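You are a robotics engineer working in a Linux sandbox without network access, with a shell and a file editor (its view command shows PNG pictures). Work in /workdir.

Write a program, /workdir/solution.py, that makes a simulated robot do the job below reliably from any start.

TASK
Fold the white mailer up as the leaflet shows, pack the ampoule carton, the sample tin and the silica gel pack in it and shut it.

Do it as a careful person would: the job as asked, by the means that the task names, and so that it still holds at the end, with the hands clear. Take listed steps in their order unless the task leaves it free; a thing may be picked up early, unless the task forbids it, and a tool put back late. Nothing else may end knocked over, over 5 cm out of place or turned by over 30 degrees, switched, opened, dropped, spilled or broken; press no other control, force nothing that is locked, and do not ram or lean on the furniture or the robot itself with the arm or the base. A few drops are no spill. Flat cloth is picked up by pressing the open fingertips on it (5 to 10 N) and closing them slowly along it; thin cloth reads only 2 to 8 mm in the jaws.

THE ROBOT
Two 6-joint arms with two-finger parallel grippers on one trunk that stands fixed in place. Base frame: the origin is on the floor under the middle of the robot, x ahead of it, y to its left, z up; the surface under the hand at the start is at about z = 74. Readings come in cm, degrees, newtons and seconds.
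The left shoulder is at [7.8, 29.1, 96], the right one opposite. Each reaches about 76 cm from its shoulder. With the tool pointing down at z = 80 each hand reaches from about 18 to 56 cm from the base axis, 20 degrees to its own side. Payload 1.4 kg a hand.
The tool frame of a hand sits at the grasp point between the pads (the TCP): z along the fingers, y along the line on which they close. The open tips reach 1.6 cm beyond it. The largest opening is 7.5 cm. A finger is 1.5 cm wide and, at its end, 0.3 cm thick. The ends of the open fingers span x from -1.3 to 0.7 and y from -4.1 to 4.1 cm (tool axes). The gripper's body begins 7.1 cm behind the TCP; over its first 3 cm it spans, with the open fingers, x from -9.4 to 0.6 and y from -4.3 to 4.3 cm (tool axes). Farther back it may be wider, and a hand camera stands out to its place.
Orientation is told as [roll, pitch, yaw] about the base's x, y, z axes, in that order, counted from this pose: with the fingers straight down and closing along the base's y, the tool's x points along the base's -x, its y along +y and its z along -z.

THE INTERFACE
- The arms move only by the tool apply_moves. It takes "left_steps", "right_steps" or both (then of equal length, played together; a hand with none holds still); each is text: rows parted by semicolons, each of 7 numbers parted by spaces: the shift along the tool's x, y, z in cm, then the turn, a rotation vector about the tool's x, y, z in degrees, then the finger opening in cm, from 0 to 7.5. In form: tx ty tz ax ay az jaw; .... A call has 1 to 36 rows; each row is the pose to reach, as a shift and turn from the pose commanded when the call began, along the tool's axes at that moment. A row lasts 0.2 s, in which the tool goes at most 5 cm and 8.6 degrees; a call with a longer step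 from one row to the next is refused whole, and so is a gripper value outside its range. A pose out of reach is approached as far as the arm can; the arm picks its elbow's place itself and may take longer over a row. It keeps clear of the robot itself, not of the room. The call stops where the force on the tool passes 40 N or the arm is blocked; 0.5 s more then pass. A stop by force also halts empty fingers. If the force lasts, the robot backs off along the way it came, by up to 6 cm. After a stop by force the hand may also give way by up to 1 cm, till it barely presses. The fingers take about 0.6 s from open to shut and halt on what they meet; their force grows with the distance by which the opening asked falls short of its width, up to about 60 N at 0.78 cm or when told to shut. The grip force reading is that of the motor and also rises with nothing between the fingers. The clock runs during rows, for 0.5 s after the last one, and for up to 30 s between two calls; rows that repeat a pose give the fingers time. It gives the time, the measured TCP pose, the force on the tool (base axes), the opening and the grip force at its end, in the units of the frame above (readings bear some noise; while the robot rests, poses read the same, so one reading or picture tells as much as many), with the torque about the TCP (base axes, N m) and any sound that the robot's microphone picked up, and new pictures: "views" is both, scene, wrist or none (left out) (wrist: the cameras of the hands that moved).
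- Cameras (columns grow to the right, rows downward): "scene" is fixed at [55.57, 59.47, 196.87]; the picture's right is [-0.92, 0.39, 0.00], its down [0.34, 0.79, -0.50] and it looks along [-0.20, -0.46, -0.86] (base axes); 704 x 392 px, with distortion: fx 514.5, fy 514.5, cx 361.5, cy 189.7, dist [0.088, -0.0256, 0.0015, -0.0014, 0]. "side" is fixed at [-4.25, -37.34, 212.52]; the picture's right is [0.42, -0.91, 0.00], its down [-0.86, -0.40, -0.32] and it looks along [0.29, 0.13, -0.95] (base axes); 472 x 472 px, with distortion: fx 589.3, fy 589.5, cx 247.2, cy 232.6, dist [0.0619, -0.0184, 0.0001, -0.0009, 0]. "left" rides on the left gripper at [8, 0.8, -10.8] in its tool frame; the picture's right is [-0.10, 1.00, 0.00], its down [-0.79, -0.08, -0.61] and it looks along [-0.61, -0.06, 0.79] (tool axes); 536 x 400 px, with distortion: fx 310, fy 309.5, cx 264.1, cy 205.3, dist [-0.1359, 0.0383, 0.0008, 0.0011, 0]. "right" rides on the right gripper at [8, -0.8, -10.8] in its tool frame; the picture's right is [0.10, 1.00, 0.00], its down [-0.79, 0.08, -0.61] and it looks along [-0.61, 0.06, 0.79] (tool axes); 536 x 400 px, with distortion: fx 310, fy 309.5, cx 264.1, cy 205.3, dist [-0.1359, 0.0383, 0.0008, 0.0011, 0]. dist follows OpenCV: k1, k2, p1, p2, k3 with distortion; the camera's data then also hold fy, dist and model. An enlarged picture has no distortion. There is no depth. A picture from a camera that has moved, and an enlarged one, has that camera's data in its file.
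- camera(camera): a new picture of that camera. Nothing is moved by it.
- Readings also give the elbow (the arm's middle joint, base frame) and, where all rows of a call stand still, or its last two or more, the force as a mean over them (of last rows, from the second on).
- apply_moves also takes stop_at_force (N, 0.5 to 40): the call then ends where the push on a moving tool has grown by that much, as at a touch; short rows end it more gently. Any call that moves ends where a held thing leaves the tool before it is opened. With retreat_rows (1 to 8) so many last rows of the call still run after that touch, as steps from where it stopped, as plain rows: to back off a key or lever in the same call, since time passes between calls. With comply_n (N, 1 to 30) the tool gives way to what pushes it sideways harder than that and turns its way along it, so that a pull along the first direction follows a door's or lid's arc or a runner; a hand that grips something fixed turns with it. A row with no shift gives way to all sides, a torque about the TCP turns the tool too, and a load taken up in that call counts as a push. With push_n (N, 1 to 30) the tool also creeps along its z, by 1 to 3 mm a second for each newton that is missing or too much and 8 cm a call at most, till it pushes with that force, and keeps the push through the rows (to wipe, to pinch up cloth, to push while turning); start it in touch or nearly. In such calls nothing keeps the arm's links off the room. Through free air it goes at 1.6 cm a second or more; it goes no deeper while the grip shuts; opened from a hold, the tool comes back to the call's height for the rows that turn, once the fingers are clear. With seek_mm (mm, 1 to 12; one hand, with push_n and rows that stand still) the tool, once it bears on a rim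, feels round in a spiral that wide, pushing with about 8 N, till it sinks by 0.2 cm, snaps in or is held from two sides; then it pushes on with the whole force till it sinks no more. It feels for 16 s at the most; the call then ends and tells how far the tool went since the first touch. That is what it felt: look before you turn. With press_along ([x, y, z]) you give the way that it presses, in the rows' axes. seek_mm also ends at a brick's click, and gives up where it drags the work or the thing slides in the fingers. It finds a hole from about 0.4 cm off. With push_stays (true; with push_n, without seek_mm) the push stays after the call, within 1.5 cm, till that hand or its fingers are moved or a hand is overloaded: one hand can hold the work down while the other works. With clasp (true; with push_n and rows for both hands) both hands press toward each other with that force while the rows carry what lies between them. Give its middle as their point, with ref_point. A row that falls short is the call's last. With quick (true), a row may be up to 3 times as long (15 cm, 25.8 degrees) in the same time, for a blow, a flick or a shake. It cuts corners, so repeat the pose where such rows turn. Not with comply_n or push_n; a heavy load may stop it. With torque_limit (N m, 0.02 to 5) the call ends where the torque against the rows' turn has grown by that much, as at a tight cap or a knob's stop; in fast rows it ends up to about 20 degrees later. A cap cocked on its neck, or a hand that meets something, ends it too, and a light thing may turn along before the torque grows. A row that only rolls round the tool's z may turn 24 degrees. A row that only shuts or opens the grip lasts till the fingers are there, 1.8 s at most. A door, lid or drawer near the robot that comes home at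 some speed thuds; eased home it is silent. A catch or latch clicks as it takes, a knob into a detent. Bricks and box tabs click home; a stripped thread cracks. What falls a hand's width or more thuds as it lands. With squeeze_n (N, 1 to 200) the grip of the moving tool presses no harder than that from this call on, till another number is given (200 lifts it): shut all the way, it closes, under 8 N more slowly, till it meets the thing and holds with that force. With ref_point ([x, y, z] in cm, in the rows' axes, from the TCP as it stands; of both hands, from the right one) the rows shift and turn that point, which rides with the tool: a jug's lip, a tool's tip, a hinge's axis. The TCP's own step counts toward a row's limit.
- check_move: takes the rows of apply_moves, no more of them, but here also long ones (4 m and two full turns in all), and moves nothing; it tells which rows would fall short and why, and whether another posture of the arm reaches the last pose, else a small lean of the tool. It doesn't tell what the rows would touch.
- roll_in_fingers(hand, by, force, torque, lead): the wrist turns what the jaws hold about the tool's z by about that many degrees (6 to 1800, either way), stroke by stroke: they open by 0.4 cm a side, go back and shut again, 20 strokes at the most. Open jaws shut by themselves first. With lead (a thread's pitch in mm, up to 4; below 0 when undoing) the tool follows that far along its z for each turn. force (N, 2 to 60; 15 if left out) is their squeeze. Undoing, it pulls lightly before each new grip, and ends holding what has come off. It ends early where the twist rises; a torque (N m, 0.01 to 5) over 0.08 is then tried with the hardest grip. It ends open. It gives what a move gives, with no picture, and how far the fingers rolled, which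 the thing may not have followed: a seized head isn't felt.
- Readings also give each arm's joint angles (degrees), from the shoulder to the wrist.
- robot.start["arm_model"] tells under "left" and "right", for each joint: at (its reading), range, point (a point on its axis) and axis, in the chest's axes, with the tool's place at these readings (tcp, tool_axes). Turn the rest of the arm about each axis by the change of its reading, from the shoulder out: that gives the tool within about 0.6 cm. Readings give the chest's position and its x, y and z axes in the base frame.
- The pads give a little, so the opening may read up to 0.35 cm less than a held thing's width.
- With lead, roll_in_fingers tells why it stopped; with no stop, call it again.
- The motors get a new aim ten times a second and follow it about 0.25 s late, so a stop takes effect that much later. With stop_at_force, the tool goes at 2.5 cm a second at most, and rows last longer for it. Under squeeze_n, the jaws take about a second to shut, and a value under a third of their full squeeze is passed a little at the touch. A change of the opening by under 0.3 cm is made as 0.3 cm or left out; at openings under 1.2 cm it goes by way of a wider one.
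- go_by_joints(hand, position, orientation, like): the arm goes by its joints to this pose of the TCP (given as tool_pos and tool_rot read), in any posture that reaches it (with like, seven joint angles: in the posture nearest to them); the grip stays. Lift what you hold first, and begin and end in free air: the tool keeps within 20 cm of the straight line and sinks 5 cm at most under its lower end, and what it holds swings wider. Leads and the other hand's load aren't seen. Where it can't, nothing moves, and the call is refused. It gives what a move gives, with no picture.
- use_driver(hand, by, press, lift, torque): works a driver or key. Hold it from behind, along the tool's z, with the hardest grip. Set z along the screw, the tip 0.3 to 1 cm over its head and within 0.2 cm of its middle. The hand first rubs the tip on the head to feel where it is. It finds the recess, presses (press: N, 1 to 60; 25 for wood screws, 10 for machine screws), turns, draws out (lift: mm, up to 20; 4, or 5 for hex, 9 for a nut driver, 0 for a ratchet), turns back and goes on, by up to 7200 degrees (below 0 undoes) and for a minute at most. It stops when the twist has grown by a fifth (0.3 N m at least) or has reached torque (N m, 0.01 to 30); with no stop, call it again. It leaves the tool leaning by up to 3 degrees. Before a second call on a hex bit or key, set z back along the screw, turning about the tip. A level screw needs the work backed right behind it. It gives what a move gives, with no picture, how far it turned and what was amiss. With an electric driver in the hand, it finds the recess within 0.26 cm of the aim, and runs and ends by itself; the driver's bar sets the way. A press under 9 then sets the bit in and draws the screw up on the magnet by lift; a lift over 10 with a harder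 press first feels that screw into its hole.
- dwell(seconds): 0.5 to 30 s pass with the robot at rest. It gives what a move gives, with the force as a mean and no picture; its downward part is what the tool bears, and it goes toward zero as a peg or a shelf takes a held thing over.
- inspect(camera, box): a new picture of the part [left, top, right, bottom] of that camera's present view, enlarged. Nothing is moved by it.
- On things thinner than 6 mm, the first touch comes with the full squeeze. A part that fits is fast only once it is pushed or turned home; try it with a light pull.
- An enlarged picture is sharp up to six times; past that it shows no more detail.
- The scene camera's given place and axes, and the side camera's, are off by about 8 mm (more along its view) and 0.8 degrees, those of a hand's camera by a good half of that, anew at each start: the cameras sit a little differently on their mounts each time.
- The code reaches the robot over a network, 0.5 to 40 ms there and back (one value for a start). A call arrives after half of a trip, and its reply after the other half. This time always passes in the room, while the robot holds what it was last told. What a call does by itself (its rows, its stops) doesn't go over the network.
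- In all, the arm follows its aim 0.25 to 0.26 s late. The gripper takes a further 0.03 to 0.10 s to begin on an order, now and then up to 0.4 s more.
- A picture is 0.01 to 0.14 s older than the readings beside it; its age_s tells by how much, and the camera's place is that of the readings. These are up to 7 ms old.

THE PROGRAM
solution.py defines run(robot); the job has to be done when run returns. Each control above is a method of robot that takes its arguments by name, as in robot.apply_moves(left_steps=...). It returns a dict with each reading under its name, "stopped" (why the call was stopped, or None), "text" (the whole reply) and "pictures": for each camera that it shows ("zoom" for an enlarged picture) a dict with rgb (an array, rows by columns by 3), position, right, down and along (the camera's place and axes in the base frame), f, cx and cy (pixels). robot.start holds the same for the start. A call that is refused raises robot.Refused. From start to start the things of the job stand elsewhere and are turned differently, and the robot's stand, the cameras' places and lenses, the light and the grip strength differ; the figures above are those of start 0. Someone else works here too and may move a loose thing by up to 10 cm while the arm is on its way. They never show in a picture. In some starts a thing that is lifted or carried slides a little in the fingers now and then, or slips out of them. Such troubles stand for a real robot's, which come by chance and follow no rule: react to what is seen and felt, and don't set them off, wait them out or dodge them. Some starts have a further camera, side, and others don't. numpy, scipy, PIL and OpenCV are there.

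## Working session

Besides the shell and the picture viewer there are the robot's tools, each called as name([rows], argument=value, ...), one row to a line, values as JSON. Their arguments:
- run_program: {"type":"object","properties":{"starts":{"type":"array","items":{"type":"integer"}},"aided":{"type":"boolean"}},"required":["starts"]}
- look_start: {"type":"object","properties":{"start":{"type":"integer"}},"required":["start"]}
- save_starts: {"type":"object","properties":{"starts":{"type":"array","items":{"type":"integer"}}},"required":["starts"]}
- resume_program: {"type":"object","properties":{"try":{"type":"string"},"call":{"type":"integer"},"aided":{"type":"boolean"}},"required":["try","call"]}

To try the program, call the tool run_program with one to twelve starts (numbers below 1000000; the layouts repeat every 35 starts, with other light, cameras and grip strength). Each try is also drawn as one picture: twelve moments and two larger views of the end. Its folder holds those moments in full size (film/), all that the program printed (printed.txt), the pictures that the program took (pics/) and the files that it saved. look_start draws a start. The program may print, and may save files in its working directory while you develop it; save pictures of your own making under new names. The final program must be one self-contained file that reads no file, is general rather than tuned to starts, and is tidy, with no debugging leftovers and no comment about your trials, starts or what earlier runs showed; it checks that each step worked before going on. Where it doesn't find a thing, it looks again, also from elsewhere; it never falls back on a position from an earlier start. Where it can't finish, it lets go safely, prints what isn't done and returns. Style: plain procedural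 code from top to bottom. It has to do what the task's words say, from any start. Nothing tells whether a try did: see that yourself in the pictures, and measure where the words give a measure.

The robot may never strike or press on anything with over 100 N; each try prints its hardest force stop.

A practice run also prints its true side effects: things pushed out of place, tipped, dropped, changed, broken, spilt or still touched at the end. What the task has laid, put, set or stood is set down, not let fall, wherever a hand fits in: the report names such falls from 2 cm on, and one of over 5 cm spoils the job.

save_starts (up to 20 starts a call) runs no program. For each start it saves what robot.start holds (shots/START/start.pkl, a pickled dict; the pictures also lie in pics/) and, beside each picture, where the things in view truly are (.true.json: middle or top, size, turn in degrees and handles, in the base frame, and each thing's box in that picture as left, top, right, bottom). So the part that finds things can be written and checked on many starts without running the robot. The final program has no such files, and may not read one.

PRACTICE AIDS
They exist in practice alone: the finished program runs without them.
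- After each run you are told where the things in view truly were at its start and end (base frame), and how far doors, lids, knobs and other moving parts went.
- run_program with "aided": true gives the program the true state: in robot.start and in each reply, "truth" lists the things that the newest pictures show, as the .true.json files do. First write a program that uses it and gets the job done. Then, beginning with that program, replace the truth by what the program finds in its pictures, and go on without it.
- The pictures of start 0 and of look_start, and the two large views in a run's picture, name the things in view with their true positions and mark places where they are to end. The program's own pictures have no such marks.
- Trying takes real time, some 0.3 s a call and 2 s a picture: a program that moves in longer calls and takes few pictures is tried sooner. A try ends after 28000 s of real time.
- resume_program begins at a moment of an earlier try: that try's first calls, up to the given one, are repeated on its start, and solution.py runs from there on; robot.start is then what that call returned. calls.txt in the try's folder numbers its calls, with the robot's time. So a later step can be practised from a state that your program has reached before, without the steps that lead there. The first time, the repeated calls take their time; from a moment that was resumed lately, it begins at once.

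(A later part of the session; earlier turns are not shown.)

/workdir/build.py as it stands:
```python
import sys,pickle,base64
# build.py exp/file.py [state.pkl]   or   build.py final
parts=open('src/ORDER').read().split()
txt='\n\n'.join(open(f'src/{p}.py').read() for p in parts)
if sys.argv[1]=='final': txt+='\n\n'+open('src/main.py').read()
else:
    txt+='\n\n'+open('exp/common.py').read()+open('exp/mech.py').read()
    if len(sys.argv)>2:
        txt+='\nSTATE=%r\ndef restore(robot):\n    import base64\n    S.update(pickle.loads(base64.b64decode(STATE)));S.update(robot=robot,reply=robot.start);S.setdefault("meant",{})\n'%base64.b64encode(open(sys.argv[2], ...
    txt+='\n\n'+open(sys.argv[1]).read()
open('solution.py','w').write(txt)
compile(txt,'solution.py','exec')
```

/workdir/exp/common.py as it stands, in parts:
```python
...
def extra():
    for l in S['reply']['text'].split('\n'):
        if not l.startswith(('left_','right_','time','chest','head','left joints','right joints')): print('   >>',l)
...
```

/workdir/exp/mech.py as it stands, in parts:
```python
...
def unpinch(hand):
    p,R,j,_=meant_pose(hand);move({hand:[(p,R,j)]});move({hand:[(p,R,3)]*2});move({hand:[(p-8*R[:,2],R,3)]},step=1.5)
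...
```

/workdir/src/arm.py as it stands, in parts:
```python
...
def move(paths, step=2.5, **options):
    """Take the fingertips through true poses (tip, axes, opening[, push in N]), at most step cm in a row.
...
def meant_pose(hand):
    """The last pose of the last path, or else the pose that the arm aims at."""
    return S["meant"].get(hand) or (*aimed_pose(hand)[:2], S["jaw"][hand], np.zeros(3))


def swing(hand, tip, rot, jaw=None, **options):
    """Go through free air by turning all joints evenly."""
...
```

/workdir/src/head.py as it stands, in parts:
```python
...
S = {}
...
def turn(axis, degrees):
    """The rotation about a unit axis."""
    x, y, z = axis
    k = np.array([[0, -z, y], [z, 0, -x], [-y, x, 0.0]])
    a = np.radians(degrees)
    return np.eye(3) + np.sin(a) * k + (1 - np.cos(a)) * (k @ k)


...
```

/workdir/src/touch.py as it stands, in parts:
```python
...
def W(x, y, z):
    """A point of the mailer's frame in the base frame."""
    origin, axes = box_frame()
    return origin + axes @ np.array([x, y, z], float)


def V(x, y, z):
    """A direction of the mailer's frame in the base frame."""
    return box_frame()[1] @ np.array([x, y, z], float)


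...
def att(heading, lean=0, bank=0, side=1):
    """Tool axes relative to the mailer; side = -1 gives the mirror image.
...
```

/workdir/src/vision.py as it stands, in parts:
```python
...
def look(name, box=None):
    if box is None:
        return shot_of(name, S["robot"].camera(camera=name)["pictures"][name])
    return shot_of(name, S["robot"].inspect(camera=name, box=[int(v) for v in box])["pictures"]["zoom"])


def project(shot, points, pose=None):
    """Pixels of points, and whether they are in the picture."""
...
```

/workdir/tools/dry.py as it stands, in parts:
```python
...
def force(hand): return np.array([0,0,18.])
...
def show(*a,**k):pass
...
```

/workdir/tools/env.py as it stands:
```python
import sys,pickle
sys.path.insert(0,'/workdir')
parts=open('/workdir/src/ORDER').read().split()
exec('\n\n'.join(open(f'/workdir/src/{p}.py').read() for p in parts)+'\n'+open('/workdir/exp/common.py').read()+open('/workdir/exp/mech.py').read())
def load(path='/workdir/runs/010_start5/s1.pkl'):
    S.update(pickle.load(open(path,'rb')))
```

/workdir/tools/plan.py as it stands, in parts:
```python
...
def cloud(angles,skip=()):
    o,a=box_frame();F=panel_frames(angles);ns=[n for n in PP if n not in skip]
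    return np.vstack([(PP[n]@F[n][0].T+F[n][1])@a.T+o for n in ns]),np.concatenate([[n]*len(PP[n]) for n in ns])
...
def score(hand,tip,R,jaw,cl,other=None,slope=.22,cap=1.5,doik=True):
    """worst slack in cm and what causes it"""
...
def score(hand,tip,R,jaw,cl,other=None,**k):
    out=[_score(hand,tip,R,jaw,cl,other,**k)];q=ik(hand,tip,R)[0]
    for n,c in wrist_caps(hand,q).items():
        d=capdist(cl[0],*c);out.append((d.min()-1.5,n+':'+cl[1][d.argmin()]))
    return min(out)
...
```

```bash
cd /workdir; cat src/vision.py; cat src/calib.py
```

```text
# ---------------------------------------------------------------- pictures
def camera_axes(picture):
    return np.column_stack([picture["right"], picture["down"], picture["along"]])


def shot_of(name, picture):
    """A picture together with what is needed to work out later where its camera truly was."""
    shot = dict(name=name, rgb=picture["rgb"], f=np.array([picture["f"], picture.get("fy", picture["f"])]),
                middle=np.array([picture["cx"], picture["cy"]]), dist=np.array(picture.get("dist", np.zeros(5))),
                given=(np.array(picture["position"]), Rotation.from_matrix(camera_axes(picture)).as_matrix()))
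    if name in HANDS:
        shot.update(q=read_joints(name), jaw=S["reply"][name + "_width"])
        shot["torques"] = weight_torques(name, shot["q"])
        p, rot = chain(name, shot["q"])[:2]
        shot["mount"] = (rot.T @ (shot["given"][0] - p), rot.T @ shot["given"][1])
    shot["pose"] = camera_pose(shot)
    return shot


def camera_pose(shot, error=None):
    name = shot["name"]
    if name in HANDS:
        error = S["error"][name] if error is None else error
        p, rot = true_chain(name, shot["q"], error, shot["torques"])[:2]
        return p + rot @ (shot["mount"][0] + error[18:21]), rot @ from_vector(error[21:24]) @ shot["mount"][1]
    error = S["error"].get(name, np.zeros(6)) if error is None else error
    return shot["given"][0] + error[:3], from_vector(error[3:]) @ shot["given"][1]


def look(name, box=None):
    if box is None:
        return shot_of(name, S["robot"].camera(camera=name)["pictures"][name])
    return shot_of(name, S["robot"].inspect(camera=name, box=[int(v) for v in box])["pictures"]["zoom"])


def project(shot, points, pose=None):
    """Pixels of points, and whether they are in the picture."""
    p, rot = shot["pose"] if pose is None else pose
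    local = (points - p) @ rot
    xy = local[..., :2] / np.maximum(local[..., 2:], 1e-3)
    x, y = xy[..., 0], xy[..., 1]
    r = np.minimum(x * x + y * y, 3.0)
    k1, k2, p1, p2, k3 = shot["dist"]
    gain = 1 + r * (k1 + r * (k2 + r * k3))
    pixels = np.stack([x * gain + 2 * p1 * x * y + p2 * (r + 2 * x * x),
                       y * gain + 2 * p2 * x * y + p1 * (r + 2 * y * y)], -1) * shot["f"] + shot["middle"]
    height, width = shot["rgb"].shape[:2]
    inside = ((r < 2.0) & (local[..., 2] > 1) & (pixels[..., 0] > 2) & (pixels[..., 0] < width - 3)
              & (pixels[..., 1] > 2) & (pixels[..., 1] < height - 3))
    return pixels, inside


def nudged(pose, change):
    return pose[0] + change[:3], from_vector(change[3:6]) @ pose[1]


def sample(image, pixels):
    return map_coordinates(image, [pixels[..., 1], pixels[..., 0]], order=1, mode="nearest")


def fingertips_in(shot):
    """Pixels of the two open fingertips in a hand's own picture, or None where they don't stand out."""
    grey = cv2.GaussianBlur(shot["rgb"].max(2).astype(np.float32), (0, 0), 0.7)
    found = []
    for side in (-1, 1):
        corner = np.array([0.52, side * (shot["jaw"] / 2 + 0.17), 1.6])
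        u, v = project(shot, corner, shot["mount"])[0].astype(int)
        patch = cv2.resize(grey[v - 35:v + 50, u - 40:u + 40], None, fx=4, fy=4, interpolation=cv2.INTER_LINEAR)
        dark, light = np.percentile(patch, 4), np.percentile(patch, 55)
        _, labels, stats, _ = cv2.connectedComponentsWithStats((patch < (dark + light) / 2).astype(np.uint8))
        low = np.bincount(labels[-1], minlength=2)[1:]
        if light < 1.8 * dark + 15 or low.max() == 0:
            return None
        rows, columns = np.nonzero(labels == 1 + low.argmax())
        top = rows.min()
        if top < 4 or (rows == top + 24).sum() > 70:
            return None
        found.append([u - 40 + (columns[rows <= top + 10].mean() - 1.5) / 4, v - 35 + (top - 1.0) / 4])
    return np.array(found)
# ---------------------------------------------------------------- the flat blank as a calibration target
def on_blank(x, y):
    return any(cv2.pointPolygonTest(np.array(panel[3], np.float32), (float(x), float(y)), False) >= 0
               for panel in PANELS.values())


def make_outline():
    """Points on the flat blank's rim and slots, with the direction that leads off the card."""
    points, outward = [], []
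    for panel in PANELS.values():
        corners = np.array(panel[3])
        for a, b in zip(corners, np.roll(corners, -1, 0)):
            count = max(1, int(np.linalg.norm(b - a) / 0.5))
            normal = unit([b[1] - a[1], a[0] - b[0]])
            for p in a + np.outer((np.arange(count) + 0.5) / count, b - a):
                by_tab = abs(p[0]) > 22.8 and 1.9 < abs(p[1]) < 4.4
                for n in (normal, -normal):
                    if not (by_tab or on_blank(*(p + 0.1 * n)) or on_blank(*(p + 0.8 * n))):
                        points.append([*p, CARD])
                        outward.append([*n, 0])
    for sx in (1, -1):
        for sy in (1, -1):
            for y in (2.3, 2.8, 3.4, 4.0):
                points += [[8.75 * sx + 0.24 * e, sy * y, CARD] for e in (1, -1)]
                outward += [[-e, 0, 0] for e in (1, -1)]
            points += [[8.75 * sx, sy * y, CARD] for y in (1.9, 4.4)]
            outward += [[0, sy * e, 0] for e in (1, -1)]
    return np.array(points), np.array(outward, float)


OUTLINE, OUTWARD = make_outline()


def box_frame(place=None):
    """Origin and axes of the mailer that lies at place = (x, y, heading)."""
    x, y, heading = S["box"] if place is None else place
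    return np.array([x, y, TABLE]), turn(Z, heading)


def sight_blank(shot, radii):
    """Fit the camera's pose to the flat blank's outline. Adds the pose in the blank's frame to the shot."""
    image = cv2.GaussianBlur(shot["rgb"].astype(np.float32), (0, 0), 0.7)
    origin, axes = box_frame()
    start = (axes.T @ (shot["pose"][0] - origin), axes.T @ shot["pose"][1])
    bright = np.percentile(image[..., 0], 80)
    change = np.zeros(6)
    for radius in radii:
        pose = nudged(start, change)
        pixels, inside = project(shot, OUTLINE, pose)
        along = unit(project(shot, OUTLINE + 0.01 * cross(OUTWARD, Z), pose)[0] - pixels + 1e-9)
        normal = project(shot, OUTLINE + 0.01 * OUTWARD, pose)[0] - pixels + 1e-9
        normal = unit(normal - along * (normal * along).sum(1, keepdims=True) + 1e-12)
        offsets = np.arange(-radius - 2, radius + 2.1, 0.5)
        lines = pixels[:, None] + offsets[None, :, None] * normal[:, None]
        blue, red = sample(image[..., 2], lines), sample(image[..., 0], lines)
        drop = (blue[:, 2:-6] - blue[:, 6:-2]) * (red[:, 8:] > 0.45 * bright) * (blue[:, :-8] > 0.68 * red[:, :-8])
        offsets = offsets[4:-4]
        best = np.clip((drop * (1 - 0.5 * (offsets / radius) ** 2)).argmax(1), 1, len(offsets) - 2)
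        a, b, c = (drop[np.arange(len(best)), best + k] for k in (-1, 0, 1))
        found = offsets[best] + 0.5 * np.clip(0.5 * (a - c) / np.minimum(a - 2 * b + c, -1e-6), -1, 1)
        use = inside & (b > 0.08 * bright)
        if use.sum() < 40:
            return False
        jac = np.column_stack([((project(shot, OUTLINE, nudged(start, change + 1e-3 * e))[0] - pixels) * normal).sum(1)
                               for e in np.eye(6)])[use] / 1e-3
        prior = np.diag(1 / np.array([1, 1, 1, 3.5, 3.5, 3.5]) ** 2) * (radius / 6) ** 2 * (9 if radius > 10 else 1)
        step = np.zeros(6)
        for _ in range(6):
            weight = 1 / (1 + ((found[use] - jac @ step) / (radius / 6)) ** 2)
            step = np.linalg.solve(jac.T @ (jac * weight[:, None]) + prior, jac.T @ (weight * found[use]) - prior @ change)
        change = change + step
    good = np.abs(found[use] - jac @ step) < 1
    if good.sum() < 50 or good.mean() < 0.7:
        return False
    spread = np.linalg.inv(jac[good].T @ jac[good] / 1.5 ** 2 + 1e-6 * np.eye(6))
    spread += np.diag(np.array([0.05, 0.05, 0.04, 0.1, 0.1, 0.1]) ** 2)
    shot.update(sighted=nudged(start, change), weight=np.linalg.cholesky(np.linalg.inv(spread)).T, lay=len(S["lays"]) - 1)
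    return True


def calibrate():
    """Find the arms' and cameras' errors and the places where the blank lay from all sightings of it."""
    shots = S["sightings"]
    names = [*HANDS, "scene"]
    mean = np.r_[ERROR_MEAN, ERROR_MEAN, np.zeros(6)]
    spread = np.r_[ERROR_SPREAD, ERROR_SPREAD, 0.8, 0.8, 1.0, 0.7, 0.7, 0.7]
    parts = dict(zip(names, (slice(0, 24), slice(24, 48), slice(48, 54))))

    def shot_misfit(shot, values):
        error = values[parts[shot["name"]]]
        origin, axes = box_frame(values[54 + 3 * shot["lay"]:57 + 3 * shot["lay"]])
        p, rot = camera_pose(shot, error)
        off = np.r_[axes.T @ (p - origin) - shot["sighted"][0], to_vector(axes.T @ rot @ shot["sighted"][1].T)]
        misfit = shot["weight"] @ off
        if shot.get("tips") is not None:
            mount = (shot["mount"][0] + error[18:21], from_vector(error[21:24]) @ shot["mount"][1])
            corners = np.array([[0.52, side * (shot["jaw"] / 2 + 0.17), 1.6] for side in (-1, 1)])
            misfit = np.r_[misfit, (project(shot, corners, mount)[0] - shot["tips"]).ravel() / 1.5]
        return misfit

    values = np.r_[S["error"]["left"], S["error"]["right"], S["error"].get("scene", np.zeros(6)), np.ravel(S["lays"])]
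    prior = np.diag(np.r_[1 / spread ** 2, np.full(len(values) - 54, 1e-4)])
    centre = np.r_[mean, values[54:]]
    for count in range(6):
        normal, gradient = prior.copy(), prior @ (values - centre)
        for shot in shots:
            misfit = shot_misfit(shot, values)
            used = [*range(54)[parts[shot["name"]]], *range(54 + 3 * shot["lay"], 57 + 3 * shot["lay"])]
            jac = np.zeros((len(misfit), len(values)))
            for i in used:
                jac[:, i] = (shot_misfit(shot, values + 1e-4 * (np.arange(len(values)) == i)) - misfit) / 1e-4
            shot["misfit"] = np.sqrt(np.mean(misfit ** 2))
            weight = 1 / (1 + (shot["misfit"] / 2.5) ** 2) if count > 1 else 1
            normal += weight * jac.T @ jac
            gradient += weight * jac.T @ misfit
        values = values - np.linalg.solve(normal, gradient)
    S["error"] = {name: values[parts[name]] for name in names}
    S["lays"] = list(values[54:].reshape(-1, 3))
    S["box"] = S["lays"][-1].copy()
```

```bash
cd /workdir; tail -3 runs/073_start5/calls.txt
cat > exp/h8.py <<'E'
@guarded
def run():
    N=('right outer wall','right wall top','right inner wall','right front ear','right back ear','front wall','back wall')
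    S['strict']=False;s=1;hand='right';other='left';held=meant_pose(other)
    def say(tag):show('%s w%.2f f%.0f'%(tag,S['reply'][hand+'_width'],S['reply'][hand+'_finger_force']),*N);extra()
    R=att(90,30,0)
    for j,z in((1.2,1.6),(1.2,2.6),(.65,2.6),(.65,2.1),(.65,1.7),(.65,1.3),(.65,1.0)):
        move({hand:[(W(8.95,-.7,z),R,j)]*2,other:[held]},step=.3);say('j%.1f z%.1f'%(j,z))
    p,R,j,_=meant_pose('right')
    move({'right':[(p,R,3)]*2});say('open')
E
python3 build.py exp/h8.py runs/073_start5/s11.pkl
```

```text
218 389.8 s apply_moves
219 391.0 s apply_moves
220 392.1 s apply_moves
```

resume_program(try="runs/073_start5", call=219, aided=true)

```text
start 5: the program ran to its end; ended at 401 s after 8 calls; force stops 0; side effects: sp box left back ear is still touched; sp box right inner is still touched; picture: runs/074_start5/film.png
truly, at the start (base frame, cm): white mailer middle [35.9, -1.4, 74.1], turned -77.0 degrees; ampoule carton middle [27.2, 26.9, 74.8], turned 8.0 degrees; white mailer inside top [36.3, -1.3, 74.3], turned -77.0 degrees; sample tin middle [35.2, 38.1, 74.8], turned -43.0 degrees; silica gel pack middle [27.6, -31.3, 74.8], turned 17.0 degrees; white mailer left inner wall middle [31.5, 17.9, 74.1], turned to 0.0 degrees (shut 90.0, open 0.0); white mailer left wall top middle [32.3, 14.4, 74.1], turned to 0.0 degrees (shut 90.0, open 0.0); white mailer front wall middle [27.0, -3.4, 74.1], turned to 0.0 degrees (shut 90.0, open 0.0); white mailer left back ear middle [42.1, 12.0, 74.1], turned to 0.0 degrees (shut 90.0, open 0.0); white mailer right front ear middle [29.7, -14.7, 74.1], turned to -0.0 degrees (shut 90.0, open 0.0); white mailer left outer wall middle [33.1, 10.9, 74.1], turned to -0.0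 degrees (shut 90.0, open 0.0); white mailer left front ear middle [24.5, 8.0, 74.1], turned to -0.0 degrees (shut 90.0, open 0.0); white mailer right outer wall middle [38.7, -13.6, 74.1], turned to -0.0 degrees (shut 90.0, open 0.0); white mailer left lid wing middle [51.3, 13.0, 74.1], turned to 0.0 degrees (shut 90.0, open 0.0); white mailer right wall top middle [39.5, -17.1, 74.1], turned to 0.0 degrees (shut 90.0, open 0.0); white mailer back wall middle [44.8, 0.7, 74.1], turned to -0.0 degrees (shut 90.0, open 0.0)
truly, at the end (base frame, cm): white mailer middle [39.4, 0.2, 74.2], turned -97.0 degrees; ampoule carton middle [27.2, 26.9, 74.8], turned 8.0 degrees; white mailer inside top [39.7, 0.1, 74.3], turned -97.0 degrees; sample tin middle [35.2, 38.1, 74.8], turned -43.0 degrees; silica gel pack middle [27.6, -31.3, 74.8], turned 17.0 degrees; white mailer right front ear middle [34.7, -8.3, 77.5], turned to 89.4 degrees (shut 90.0, open 0.0); white mailer right outer wall middle [38.1, -9.1, 77.5], turned to 89.1 degrees (shut 90.0, open 0.0); white mailer right inner wall middle [38.3, -7.8, 77.9], turned to 99.7 degrees (shut 90.0, open 0.0); white mailer left back ear middle [43.7, 8.8, 77.2], turned to 87.8 degrees (shut 90.0, open 0.0); white mailer right wall top middle [38.2, -8.8, 80.8], turned to 67.0 degrees (shut 90.0, open 0.0); white mailer left front ear middle [37.1, 10.0, 77.4], turned to 80.2 degrees (shut 90.0, open 0.0); white mailer left outer wall middle [41.0, 12.7, 74.2], turned to 0.8 degrees (shut 90.0, open 0.0); white mailer left wall top middle [41.5, 16.2, 74.2], turned to 0.0 degrees (shut 90.0, open 0.0); white mailer front wall middle [33.3, 1.0, 77.4], turned to 86.4 degrees (shut 90.0, open 0.0); white mailer left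 lid wing middle [48.7, 9.5, 86.1], turned to 25.7 degrees (shut 90.0, open 0.0); white mailer back wall middle [45.1, -0.6, 77.4], turned to 91.3 degrees (shut 90.0, open 0.0)
truly, parts that move: white mailer left inner wall turns from 90 (shut) to 0 (open) degrees: 0 at the start, 0 to 0 on the way, 0 at the end; white mailer left wall top turns from 90 (shut) to 0 (open) degrees: 0 at the start, 0 to 0 on the way, 0 at the end; white mailer front wall turns from 90 (shut) to 0 (open) degrees: 0 at the start, 0 to 87.9 on the way, 86.4 at the end; white mailer left back ear turns from 90 (shut) to 0 (open) degrees: 0 at the start, 0 to 89.5 on the way, 87.8 at the end; white mailer right front ear turns from 90 (shut) to 0 (open) degrees: -0 at the start, -0 to 89.7 on the way, 89.4 at the end; white mailer left outer wall turns from 90 (shut) to 0 (open) degrees: -0 at the start, -0 to 2.1 on the way, 0.8 at the end; white mailer left front ear turns from 90 (shut) to 0 (open) degrees: -0 at the start, -0 to 80.3 on the way, 80.2 at the end; white mailer right outer wall turns from 90 (shut) to 0 (open) degrees: -0 at the start, -0 to 90.1 on the way, 89.1 at the end
   j1.2 z1.6 w1.12 f2 l [-9.6  2.   3.7] [-1 -1  4] r [ 8.6 -0.5  1.6] [0 0 0] 90 69 108 90 - 87 91 | 39.4 0.5 -98.0 
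   j1.2 z2.6 w1.12 f3 l [-9.2  2.   3.7] [ 0 -2  3] r [ 8.9 -0.9  2.3] [ 0  1 -5] 90 69 108 90 - 87 91 | 39.1 0.1 -99.0 2
   j0.7 z2.6 w0.90 f24 l [-9.1  2.   3.7] [ 0 -1  3] r [ 9.1 -1.   2.3] [0 1 0] 90 70 110 90 - 87 91 | 39.0 0.0 -99.0 2
   j0.7 z2.1 w0.90 f24 l [-9.2  2.   3.7] [ 0 -2  2] r [ 9.1 -1.   2. ] [1 0 0] 90 70 110 90 - 87 91 | 39.1 0.1 -99.0 1
   j0.7 z1.7 w0.87 f23 l [-9.3  2.   3.7] [-1 -1  3] r [ 9.  -0.9  1.7] [0 0 2] 90 70 110 90 - 87 91 | 39.2 0.2 -99.0 1
   j0.7 z1.3 w0.87 f23 l [-9.4  2.   3.7] [ 0 -1  3] r [ 9.  -0.8  1.5] [ 0 -1  8] 90 70 110 90 - 87 91 | 39.2 0.3 -99.0 
   j0.7 z1.0 w0.87 f23 l [-9.4  2.   3.7] [ 0 -2  3] r [ 9.1 -0.7  1.4] [ 2 -3 15] 90 70 110 90 - 87 91 | 39.2 0.3 -98.0 
   open w2.98 f0 l [-9.4  2.   3.7] [ 0 -2  4] r [ 8.8 -0.5  1.2] [0 0 1] 89 67 100 89 - 86 91 | 39.4 0.2 -97.0
```

```bash
cd /workdir; cat tools/shape.py | head -60; cat tools/plan.py | head -60; ls runs/024_start5/pics | head -40
```

```text
# hand and arm shape as convex pieces (tool frame, origin at TCP), distances by point sampling / GJK-like
from scipy.spatial import ConvexHull
def boxpts(x,y,z): return np.array([[a,b,c] for a in x for b in y for c in z],float)
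def hand_pieces(jaw):
    out={}
    for s in(1,-1):
        j=jaw/2
        sec=lambda d,x0,t:boxpts((x0,.55),(s*j,s*(j+t)),(1.6-d,))
        out['f%d'%s]=np.vstack([sec(0,-.8,.3),sec(2.5,-3.05,.8)])
        out['g%d'%s]=np.vstack([sec(2.5,-3.05,.8),sec(6.7,-6.8,2.7 if jaw<3 else max(.8,2.7-(jaw-3)*.3)),sec(8.7,-7.8,max(.6,3.2-j*.7))])
    out['body']=np.vstack([boxpts((-9.4,.6),(-4.3,4.3),(-7.1,-10.1))])
    c=np.linspace(0,2*np.pi,10,endpoint=False)
    ring=lambda r,z,x=-4.4:np.c_[x+r*np.cos(c),r*np.sin(c),np.full(10,z)]
    out['motor']=np.vstack([ring(3.5,-10),ring(3.5,-19.5)])
    out['stalk']=boxpts((0,7),(-1,1),(-11,-13))
    out['cam']=boxpts((6.3,10.9),(-2.6,2.6),(-9.5,-14))
    return out
def gjk(A,B):
    """distance between the hulls of two point sets (0 if they overlap)"""
    v=A[0]-B[0];W=[v]
    for _ in range(30):
        w=A[np.argmin(A@v)]-B[np.argmax(B@v)]
        if v@v-v@w<1e-3*np.sqrt(v@v)+1e-9:break
        W=np.array([*W,w]);best=None
        n=len(W)
        for m in range(1<<(n-1),1<<n):
            P=W[[i for i in range(n) if m>>i&1]]
            if len(P)==1:l=np.ones(1)
            else:
                E=P[1:]-P[0];t=np.linalg.solve(E@E.T+1e-12*np.eye(len(E)),-E@P[0]);l=np.r_[1-t.sum(),t]
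            if (l>=-1e-9).all():
                u=l@P
                if best is None or u@u<best[0]@best[0]-1e-12:best=(u,P)
        v,W=best
        if v@v<1e-6 or len(W)==4:return 0.
    return np.sqrt(v@v)
exec(open('/workdir/tools/env.py').read());exec(open('/workdir/tools/shape.py').read())
from scipy.optimize import minimize
load('/workdir/runs/024_start5/s1.pkl');S['error']={h:ERROR_MEAN.copy() for h in HANDS};S['box']=np.array([38.5,0,-90.])
def _pts(poly,g=.8):
    P=np.array(poly,float);o=[]
    for a,b in zip(P,np.roll(P,-1,0)):
        n=max(1,int(np.linalg.norm(b-a)/.5));o+=list(a+np.outer(np.arange(n)/n,b-a))
    for x in np.arange(P[:,0].min()+.4,P[:,0].max(),g):
        for y in np.arange(P[:,1].min()+.4,P[:,1].max(),g):
            if cv2.pointPolygonTest(P.astype('f4'),(x,y),False)>0:o.append([x,y])
    return np.c_[np.array(o),np.full(len(o),CARD/2)]
PP={n:_pts(p[3]) for n,p in PANELS.items()}
def cloud(angles,skip=()):
    o,a=box_frame();F=panel_frames(angles);ns=[n for n in PP if n not in skip]
    return np.vstack([(PP[n]@F[n][0].T+F[n][1])@a.T+o for n in ns]),np.concatenate([[n]*len(PP[n]) for n in ns])
_H={}
def hulls(jaw):
    jaw=round(jaw,1)
    if jaw not in _H:
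        P=hand_pieces(jaw);P['wrist']=boxpts((-8.4,-.4),(-4,4),(-15,-27))
        _H[jaw]={n:(v-TIP,np.unique(ConvexHull(v-TIP).equations.round(4),axis=0)) for n,v in P.items()}
    return _H[jaw]
def verts(tip,R,jaw): return np.vstack([v for v,_ in hulls(jaw).values()])@R.T+tip
def handcloud(tip,R,jaw):
    o=[]
    for v,_ in hulls(jaw).values():
        i,j=np.triu_indices(len(v),1);k=slice(None,None,1+len(i)//60);o+=[v,(v[i[k]]+v[j[k]])/2]
    return np.vstack(o)@R.T+tip
Q={};STAND=52
def ik(hand,tip,R):
    q,m=solve(hand,tip,R,Q.get(hand,S['arm'][hand]['at']).copy(),25)
    if m<.05:Q[hand]=q
    L=S['arm'][hand]['limits'];return q,m,np.minimum(q-L[:,0],L[:,1]-q).min()
def score(hand,tip,R,jaw,cl,other=None,slope=.22,cap=1.5,doik=True):
    """worst slack in cm and what causes it"""
    pts,names=cl;loc=(pts-tip)@R;near=np.abs(loc+[0,0,12]).max(1)<17;loc=loc[near];nm=names[near];out=[(3,'free')]
    d=np.minimum(np.linalg.norm(loc-[0,jaw/2,0],axis=1),np.linalg.norm(loc+[0,jaw/2,0],axis=1))
    keep=d>2;loc,nm,d=loc[keep],nm[keep],d[keep];need=np.minimum(slope*(d-1.5),cap)
    if len(loc):
        for n,(v,E) in hulls(jaw).items():
            s=((loc@E[:,:3].T+E[:,3]).max(1)-.12-need)*cap/np.maximum(need,.5);i=s.argmin();out.append((s[i],n+':'+nm[i]))
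    Vv=verts(tip,R,jaw);far=np.linalg.norm(Vv-tip,axis=1)>7
    out.append(((Vv[far,2]-TABLE-1.5).min(),'table'));low=Vv[:,2]<93
    if low.any():out.append((Vv[low,0].min()-17,'shelf'))
    Hc=handcloud(tip,R,jaw);Hc=Hc[(Hc[:,2]<104)];out.append((np.maximum(Hc[:,1]+7,STAND+.25*(Hc[:,2]-74)-Hc[:,0]).min(),'stand'))
    if other is not None:
        lo=(handcloud(*other)-tip)@R
        out.append((min((lo@E[:,:3].T+E[:,3]).max(1).min() for v,E in hulls(jaw).values())-2,'other'))
        out.append((np.linalg.norm(tip+R@[-4.8,0,-17]-other[0]-other[1]@[-4.8,0,-17])-17.5,'wrists'))
    if doik:
        q,m,mg=ik(hand,tip,R);out.append(((mg-10)/6-3*m,'ik'))
    return min(out)
def search(hand,frames,starts,n=1,show=2,**k):
    """frames: (tip or f(R)->tip, jaw, cloud, other); attitudes: n keyframes, linear between"""
    T=np.linspace(0,n-1,len(frames));res=[]
    def atts(v):
        v=v.reshape(n,3);return [[np.interp(t,range(n),v[:,i]) for i in range(3)] for t in T]
    def ev(v):
        return [score(hand,f[0](att(*a)) if callable(f[0]) else f[0],att(*a),*f[1:],**k) for f,a in zip(frames,atts(v))]
    def cost(v):
025_side.json
025_side.png
033_side.json
033_side.png
034_side.json
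034_side.png
043_side.json
043_side.png
044_side.json
044_side.png
052_side.json
052_side.png
053_side.json
053_side.png
062_side.json
062_side.png
063_side.json
063_side.png
071_side.json
071_side.png
```

```bash
cd /workdir; cat > tmp/r1.py <<'E'
exec(open('/workdir/tools/plan.py').read())
S['box']=np.array([39.6,0,-98.])
ang={'front':87,'back':90,'lid':-33,'wing L':26,'front ear L':80,'front ear R':90,'back ear L':80,'back ear R':90,'wall R':90,'top R':70,'inner R':110}
cl=cloud(ang,skip=('base','wall R','top R','inner R','back ear R','front ear R'))
for oth,tag in(((W(8.95,-.7,1.4),att(90,30,0),.9),'now'),((W(8.95,-3,1.4),att(90,33,0),.9),'front')):
  for y in(3.5,4.5):
    res=[]
    for h in range(-60,61,15):
      for l in(30,40,50,58):
        for b in(-30,-15,0,15,30):
            res.append((score('left',W(8.7,y,7.2),att(h,l,b),0,cl,oth),h,l,b))
    print(tag,y,sorted(res)[::-1][:4])
E
python3 tmp/r1.py
```

```text
now 3.5 [((np.float64(-1.910624357317127), 'other'), 15, 58, -30), ((np.float64(-2.357733876273417), 'j5:tuck'), 15, 50, -30), ((np.float64(-2.4752887267276815), 'other'), 0, 58, -15), ((np.float64(-2.5830207398201486), 'other'), -45, 50, 30)]
now 4.5 [((np.float64(-1.8922811511997768), 'wrists'), 0, 30, -15), ((np.float64(-2.0703537350117465), 'body:lid'), 0, 40, -15), ((np.float64(-2.1618125556493837), 'cam:front'), 30, 58, -30), ((np.float64(-2.2110215686899326), 'other'), 30, 50, -30)]
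front 3.5 [((np.float64(-1.1044279087226867), 'body:lid'), 0, 30, -15), ((np.float64(-1.3052072501849459), 'other'), 15, 50, -15), ((np.float64(-1.3052072501849459), 'other'), 15, 40, -15), ((np.float64(-1.3052072501849459), 'other'), 15, 30, -15)]
front 4.5 [((np.float64(-0.9802188032872728), 'body:lid'), 15, 40, -15), ((np.float64(-1.0566598893348171), 'body:lid'), 15, 50, -15), ((np.float64(-1.0649940338051236), 'body:wing R'), 15, 30, -15), ((np.float64(-1.1811462770549568), 'body:tuck'), 30, 30, -15)]
```

```bash
cd /workdir; cat > exp/h8.py <<'E'
@guarded
def run():
    N=('right outer wall','right wall top','right inner wall','right front ear','right back ear','front wall','back wall')
    S['strict']=False;s=1;hand='right';other='left';held=meant_pose(other)
    def say(tag):show('%s w%.2f f%.0f'%(tag,S['reply'][hand+'_width'],S['reply'][hand+'_finger_force']),*N);extra()
    R=att(90,30,0);p=meant_pose(hand)[0]
    move({hand:[(p,R,1.3)]*2});move({hand:[(p,R,.72)]*2});say('sq')
    for f in(5,10,15,20,25,30):
        move({hand:[(p,R,.72,-f*Z)]*2,other:[held]},step=.3);say('F%d'%f)
        if force(hand)[2]>31:break
    move({'right':[(p,R,.72)]*2});move({'right':[(p,R,3)]*2});say('open')
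E
python3 build.py exp/h8.py runs/073_start5/s11.pkl
```

```text
(no output)
```

resume_program(try="runs/073_start5", call=219, aided=true)

```text
start 5: the program ran to its end; ended at 402 s after 10 calls; force stops 0; side effects: sp box left back ear is still touched; sp box right inner is still touched; picture: runs/075_start5/film.png
truly, at the start (base frame, cm): white mailer middle [35.9, -1.4, 74.1], turned -77.0 degrees; ampoule carton middle [27.2, 26.9, 74.8], turned 8.0 degrees; white mailer inside top [36.3, -1.3, 74.3], turned -77.0 degrees; sample tin middle [35.2, 38.1, 74.8], turned -43.0 degrees; silica gel pack middle [27.6, -31.3, 74.8], turned 17.0 degrees; white mailer left inner wall middle [31.5, 17.9, 74.1], turned to 0.0 degrees (shut 90.0, open 0.0); white mailer left wall top middle [32.3, 14.4, 74.1], turned to 0.0 degrees (shut 90.0, open 0.0); white mailer front wall middle [27.0, -3.4, 74.1], turned to 0.0 degrees (shut 90.0, open 0.0); white mailer left back ear middle [42.1, 12.0, 74.1], turned to 0.0 degrees (shut 90.0, open 0.0); white mailer right front ear middle [29.7, -14.7, 74.1], turned to -0.0 degrees (shut 90.0, open 0.0); white mailer left outer wall middle [33.1, 10.9, 74.1], turned to -0.0 degrees (shut 90.0, open 0.0); white mailer left front ear middle [24.5, 8.0, 74.1], turned to -0.0 degrees (shut 90.0, open 0.0); white mailer right outer wall middle [38.7, -13.6, 74.1], turned to -0.0 degrees (shut 90.0, open 0.0); white mailer left lid wing middle [51.3, 13.0, 74.1], turned to 0.0 degrees (shut 90.0, open 0.0); white mailer right wall top middle [39.5, -17.1, 74.1], turned to 0.0 degrees (shut 90.0, open 0.0); white mailer back wall middle [44.8, 0.7, 74.1], turned to -0.0 degrees (shut 90.0, open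 0.0)
truly, at the end (base frame, cm): white mailer middle [39.3, 0.5, 74.1], turned -98.0 degrees; ampoule carton middle [27.2, 26.9, 74.8], turned 8.0 degrees; white mailer inside top [39.7, 0.5, 74.3], turned -98.0 degrees; sample tin middle [35.2, 38.1, 74.8], turned -43.0 degrees; silica gel pack middle [27.6, -31.3, 74.8], turned 17.0 degrees; white mailer right outer wall middle [38.0, -8.7, 77.4], turned to 89.3 degrees (shut 90.0, open 0.0); white mailer right front ear middle [34.6, -7.9, 77.4], turned to 89.5 degrees (shut 90.0, open 0.0); white mailer right inner wall middle [38.2, -7.6, 77.8], turned to 101.9 degrees (shut 90.0, open 0.0); white mailer left back ear middle [43.8, 9.0, 77.2], turned to 88.6 degrees (shut 90.0, open 0.0); white mailer right wall top middle [38.1, -8.5, 80.8], turned to 68.2 degrees (shut 90.0, open 0.0); white mailer right back ear middle [41.2, -8.8, 77.2], turned to 89.5 degrees (shut 90.0, open 0.0); white mailer left front ear middle [37.2, 10.4, 77.4], turned to 80.2 degrees (shut 90.0, open 0.0); white mailer left outer wall middle [41.1, 13.0, 74.2], turned to 0.1 degrees (shut 90.0, open 0.0); white mailer left wall top middle [41.6, 16.6, 74.2], turned to 0.0 degrees (shut 90.0, open 0.0); white mailer left lid wing middle [48.8, 9.7, 86.1], turned to 25.7 degrees (shut 90.0, open 0.0); white mailer front wall middle [33.3, 1.4, 77.4], turned to 86.6 degrees (shut 90.0, open 0.0)
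truly, parts that move: white mailer left inner wall turns from 90 (shut) to 0 (open) degrees: 0 at the start, 0 to 0 on the way, 0 at the end; white mailer left wall top turns from 90 (shut) to 0 (open) degrees: 0 at the start, 0 to 0 on the way, 0 at the end; white mailer front wall turns from 90 (shut) to 0 (open) degrees: 0 at the start, 0 to 86.9 on the way, 86.6 at the end; white mailer left back ear turns from 90 (shut) to 0 (open) degrees: 0 at the start, 0 to 88.7 on the way, 88.6 at the end; white mailer right front ear turns from 90 (shut) to 0 (open) degrees: -0 at the start, -0 to 89.6 on the way, 89.5 at the end; white mailer left outer wall turns from 90 (shut) to 0 (open) degrees: -0 at the start, -0 to 0.1 on the way, 0.1 at the end; white mailer left front ear turns from 90 (shut) to 0 (open) degrees: -0 at the start, -0 to 80.3 on the way, 80.2 at the end; white mailer right outer wall turns from 90 (shut) to 0 (open) degrees: -0 at the start, -0 to 90 on the way, 89.3 at the end
   sq w0.87 f32 l [-9.6  2.   3.7] [0 0 4] r [ 8.7 -0.6  1.1] [ 1 -1  0] 90 70 110 90 90 87 - | 39.3 0.5 -98.0 
   F5 w0.87 f31 l [-9.6  2.   3.7] [-1 -1  3] r [ 8.8 -0.6  1. ] [0 0 7] 90 70 110 90 90 87 - | 39.3 0.5 -98.0 
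   F10 w0.87 f32 l [-9.6  2.   3.7] [0 0 3] r [ 8.9 -0.6  0.9] [ 0 -1 11] 90 70 110 90 90 87 - | 39.3 0.5 -98.0 
   F15 w0.87 f33 l [-9.6  2.   3.7] [0 0 3] r [ 8.9 -0.7  0.9] [ 1 -1 17] 90 70 110 90 90 87 - | 39.3 0.5 -98.0 
   F20 w0.87 f32 l [-9.6  2.   3.7] [0 1 2] r [ 9.  -0.7  0.8] [ 0 -2 22] 90 70 110 90 90 87 - | 39.3 0.5 -98.0 
   F25 w0.87 f32 l [-9.6  2.   3.7] [ 1 -1  3] r [ 9.1 -0.8  0.7] [ 0 -3 26] 90 70 110 90 90 87 - | 39.3 0.5 -98.0 
   F30 w0.87 f32 l [-9.6  2.   3.7] [1 0 3] r [ 9.3 -1.   0.4] [ 0 -2 25] 90 70 110 90 90 87 - | 39.3 0.5 -98.0 
   open w2.98 f0 l [-9.6  2.   3.7] [-1 -2  4] r [ 8.8 -0.4  1. ] [-1 -1 -1] 89 68 102 90 90 87 - | 39.3 0.5 -98.0
```

```bash
cd /workdir; cat >> exp/common.py <<'E'
def peek(hand,tag,c,r):
    sh=look(hand);P=W(*c);u=project(sh,P)[0];k=r*sh['f'][0]/np.linalg.norm(P-sh['pose'][0]);h,w=sh['rgb'].shape[:2]
    rep=S['robot'].inspect(camera=hand,box=[int(max(0,u[0]-k)),int(max(0,u[1]-k)),int(min(w,u[0]+k)),int(min(h,u[1]+k))])
    cv2.imwrite('z_%s.png'%tag,rep['pictures']['zoom']['rgb'][...,::-1])
E
cat > exp/h8.py <<'E'
@guarded
def run():
    N=('right outer wall','right wall top','right inner wall','right front ear','right back ear','front wall','back wall')
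    S['strict']=False;s=1;hand='right';other='left';held=meant_pose(other)
    def say(tag):show('%s w%.2f f%.0f'%(tag,S['reply'][hand+'_width'],S['reply'][hand+'_finger_force']),*N);extra()
    R=att(90,30,0);p=meant_pose(hand)[0]
    hp,hR,_,_=held;move({other:[(hp+V(0,.3,.2),turn(V(1,0,0),-4)@hR,0)]},step=.2);say('ease')
    unpinch(other);say('free')
    swing(other,W(-7,1,9.5),att(180,-20,0),7.5);peek('left','a',(8.7,0,1),7)
    for j in(1.3,1.15,1.0,.85):
        move({hand:[(p,R,1.6)]*2});move({hand:[(p,R,j)]*2});move({hand:[(p,R,j,-8*Z)]*2});say('j%.2f'%j)
E
python3 build.py exp/h8.py runs/073_start5/s11.pkl
```

```text
(no output)
```

resume_program(try="runs/073_start5", call=219, aided=true)

```text
start 5: the program crashed; ended at 399 s after 7 calls; force stops 0; side effects: sp box right side is still touched; sp box right inner is still touched; picture: runs/076_start5/film.png
truly, at the start (base frame, cm): white mailer middle [35.9, -1.4, 74.1], turned -77.0 degrees; ampoule carton middle [27.2, 26.9, 74.8], turned 8.0 degrees; white mailer inside top [36.3, -1.3, 74.3], turned -77.0 degrees; sample tin middle [35.2, 38.1, 74.8], turned -43.0 degrees; silica gel pack middle [27.6, -31.3, 74.8], turned 17.0 degrees; white mailer left inner wall middle [31.5, 17.9, 74.1], turned to 0.0 degrees (shut 90.0, open 0.0); white mailer left wall top middle [32.3, 14.4, 74.1], turned to 0.0 degrees (shut 90.0, open 0.0); white mailer front wall middle [27.0, -3.4, 74.1], turned to 0.0 degrees (shut 90.0, open 0.0); white mailer left back ear middle [42.1, 12.0, 74.1], turned to 0.0 degrees (shut 90.0, open 0.0); white mailer right front ear middle [29.7, -14.7, 74.1], turned to -0.0 degrees (shut 90.0, open 0.0); white mailer left outer wall middle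 [33.1, 10.9, 74.1], turned to -0.0 degrees (shut 90.0, open 0.0); white mailer left front ear middle [24.5, 8.0, 74.1], turned to -0.0 degrees (shut 90.0, open 0.0); white mailer right outer wall middle [38.7, -13.6, 74.1], turned to -0.0 degrees (shut 90.0, open 0.0); white mailer left lid wing middle [51.3, 13.0, 74.1], turned to 0.0 degrees (shut 90.0, open 0.0); white mailer right wall top middle [39.5, -17.1, 74.1], turned to 0.0 degrees (shut 90.0, open 0.0); white mailer back wall middle [44.8, 0.7, 74.1], turned to -0.0 degrees (shut 90.0, open 0.0)
truly, at the end (base frame, cm): white mailer middle [39.7, 0.6, 74.4], turned -99.0 degrees; ampoule carton middle [27.2, 26.9, 74.8], turned 8.0 degrees; white mailer inside top [40.1, 0.5, 74.5], turned -99.0 degrees; sample tin middle [35.2, 38.1, 74.8], turned -43.0 degrees; silica gel pack middle [27.6, -31.3, 74.8], turned 17.0 degrees; white mailer right outer wall middle [38.2, -8.7, 77.4], turned to 89.8 degrees (shut 90.0, open 0.0); white mailer right inner wall middle [38.3, -8.1, 77.6], turned to 105.7 degrees (shut 90.0, open 0.0); white mailer right front ear middle [34.9, -7.9, 77.4], turned to 89.5 degrees (shut 90.0, open 0.0); white mailer right wall top middle [38.2, -8.5, 80.7], turned to 74.5 degrees (shut 90.0, open 0.0); white mailer left back ear middle [44.5, 9.5, 77.8], turned to 75.8 degrees (shut 90.0, open 0.0); white mailer left front ear middle [37.7, 10.4, 77.9], turned to 80.2 degrees (shut 90.0, open 0.0); white mailer left lid wing middle [49.8, 9.2, 86.4], turned to 25.7 degrees (shut 90.0, open 0.0); white mailer front wall middle [33.7, 1.4, 77.6], turned to 86.8 degrees (shut 90.0, open 0.0); white mailer lid middle [49.0, -1.2, 85.5], turned to -34.5 degrees (shut 90.0, open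 0.0); white mailer back wall middle [45.6, -0.4, 77.6], turned to 88.4 degrees (shut 90.0, open 0.0); white mailer left outer wall middle [41.6, 13.0, 74.7], turned to 0.1 degrees (shut 90.0, open 0.0)
truly, parts that move: white mailer left inner wall turns from 90 (shut) to 0 (open) degrees: 0 at the start, 0 to 0 on the way, 0 at the end; white mailer left wall top turns from 90 (shut) to 0 (open) degrees: 0 at the start, 0 to 0 on the way, 0 at the end; white mailer front wall turns from 90 (shut) to 0 (open) degrees: 0 at the start, 0 to 86.9 on the way, 86.8 at the end; white mailer left back ear turns from 90 (shut) to 0 (open) degrees: 0 at the start, 0 to 89.7 on the way, 75.8 at the end; white mailer right front ear turns from 90 (shut) to 0 (open) degrees: -0 at the start, -0 to 89.6 on the way, 89.5 at the end; white mailer left outer wall turns from 90 (shut) to 0 (open) degrees: -0 at the start, -0 to 0.1 on the way, 0.1 at the end; white mailer left front ear turns from 90 (shut) to 0 (open) degrees: -0 at the start, -0 to 80.3 on the way, 80.2 at the end; white mailer right outer wall turns from 90 (shut) to 0 (open) degrees: -0 at the start, -0 to 90 on the way, 89.8 at the end
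   ease w0.93 f9 l [-9.6  2.7  4.1] [ 0 -2  1] r [ 8.8 -0.4  1.4] [ 0 -4 10] 90 72 108 90 90 87 - | 39.6 0.6 -99.0 1
   free w0.93 f8 l [-9.5 -0.5 11.1] [0 1 0] r [ 8.8 -0.3  1.4] [ 1 -2 10] 90 74 106 90 90 87 88 | 39.6 0.6 -99.0 1
Traceback (most recent call last):
  File "solution.py", line 682, in run
    try: f()
         ~^^
  File "solution.py", line 857, in run
    swing(other,W(-7,1,9.5),att(180,-20,0),7.5);peek('left','a',(8.7,0,1),7)
                                                ~~~~^^^^^^^^^^^^^^^^^^^^^^^^
  File "solution.py", line 689, in peek
    rep=S['robot'].inspect(camera=hand,box=[int(max(0,u[0]-k)),int(max(0,u[1]-k)),int(min(w,u[0]+k)),int(min(h,u[1]+k))])
Refused: -3 is not a number from 0 to 400
```

```bash
cd /workdir
cat > exp/h8.py <<'E'
@guarded
def run():
    N=('right outer wall','right wall top','right inner wall','right front ear','right back ear','front wall','back wall')
    S['strict']=False;s=1;hand='right';other='left';held=meant_pose(other)
    def say(tag):show('%s w%.2f f%.0f'%(tag,S['reply'][hand+'_width'],S['reply'][hand+'_finger_force']),*N);extra()
    R=att(90,30,0);p=meant_pose(hand)[0]
    for f in(5,10,15):
        move({hand:[(p,R,.8,-f*Z)]*2},step=.3);say('F%d'%f)
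    move({hand:[(p,R,3)]*2});say('open')
    p=W(8.95,-.5,2.5)
    for j in(.95,.8,.65):
        move({hand:[(p,R,3),(p,R,2.5)]});move({hand:[(p,R,j)]*2});say('shut');move({hand:[(p-Z,R,j,-10*Z)]*2},step=.3);say('j%.2f'%j);move({hand:[(p-Z,R,3)]*2});say('open')
E
python3 build.py exp/h8.py runs/073_start5/s11.pkl; cat runs/076_start5/calls.txt | tail -8
```

```text
218 389.8 s apply_moves
219 391.0 s apply_moves
220 391.9 s apply_moves
221 392.7 s apply_moves
222 393.8 s apply_moves
223 395.6 s apply_moves
224 398.7 s apply_moves
225 398.8 s camera
```

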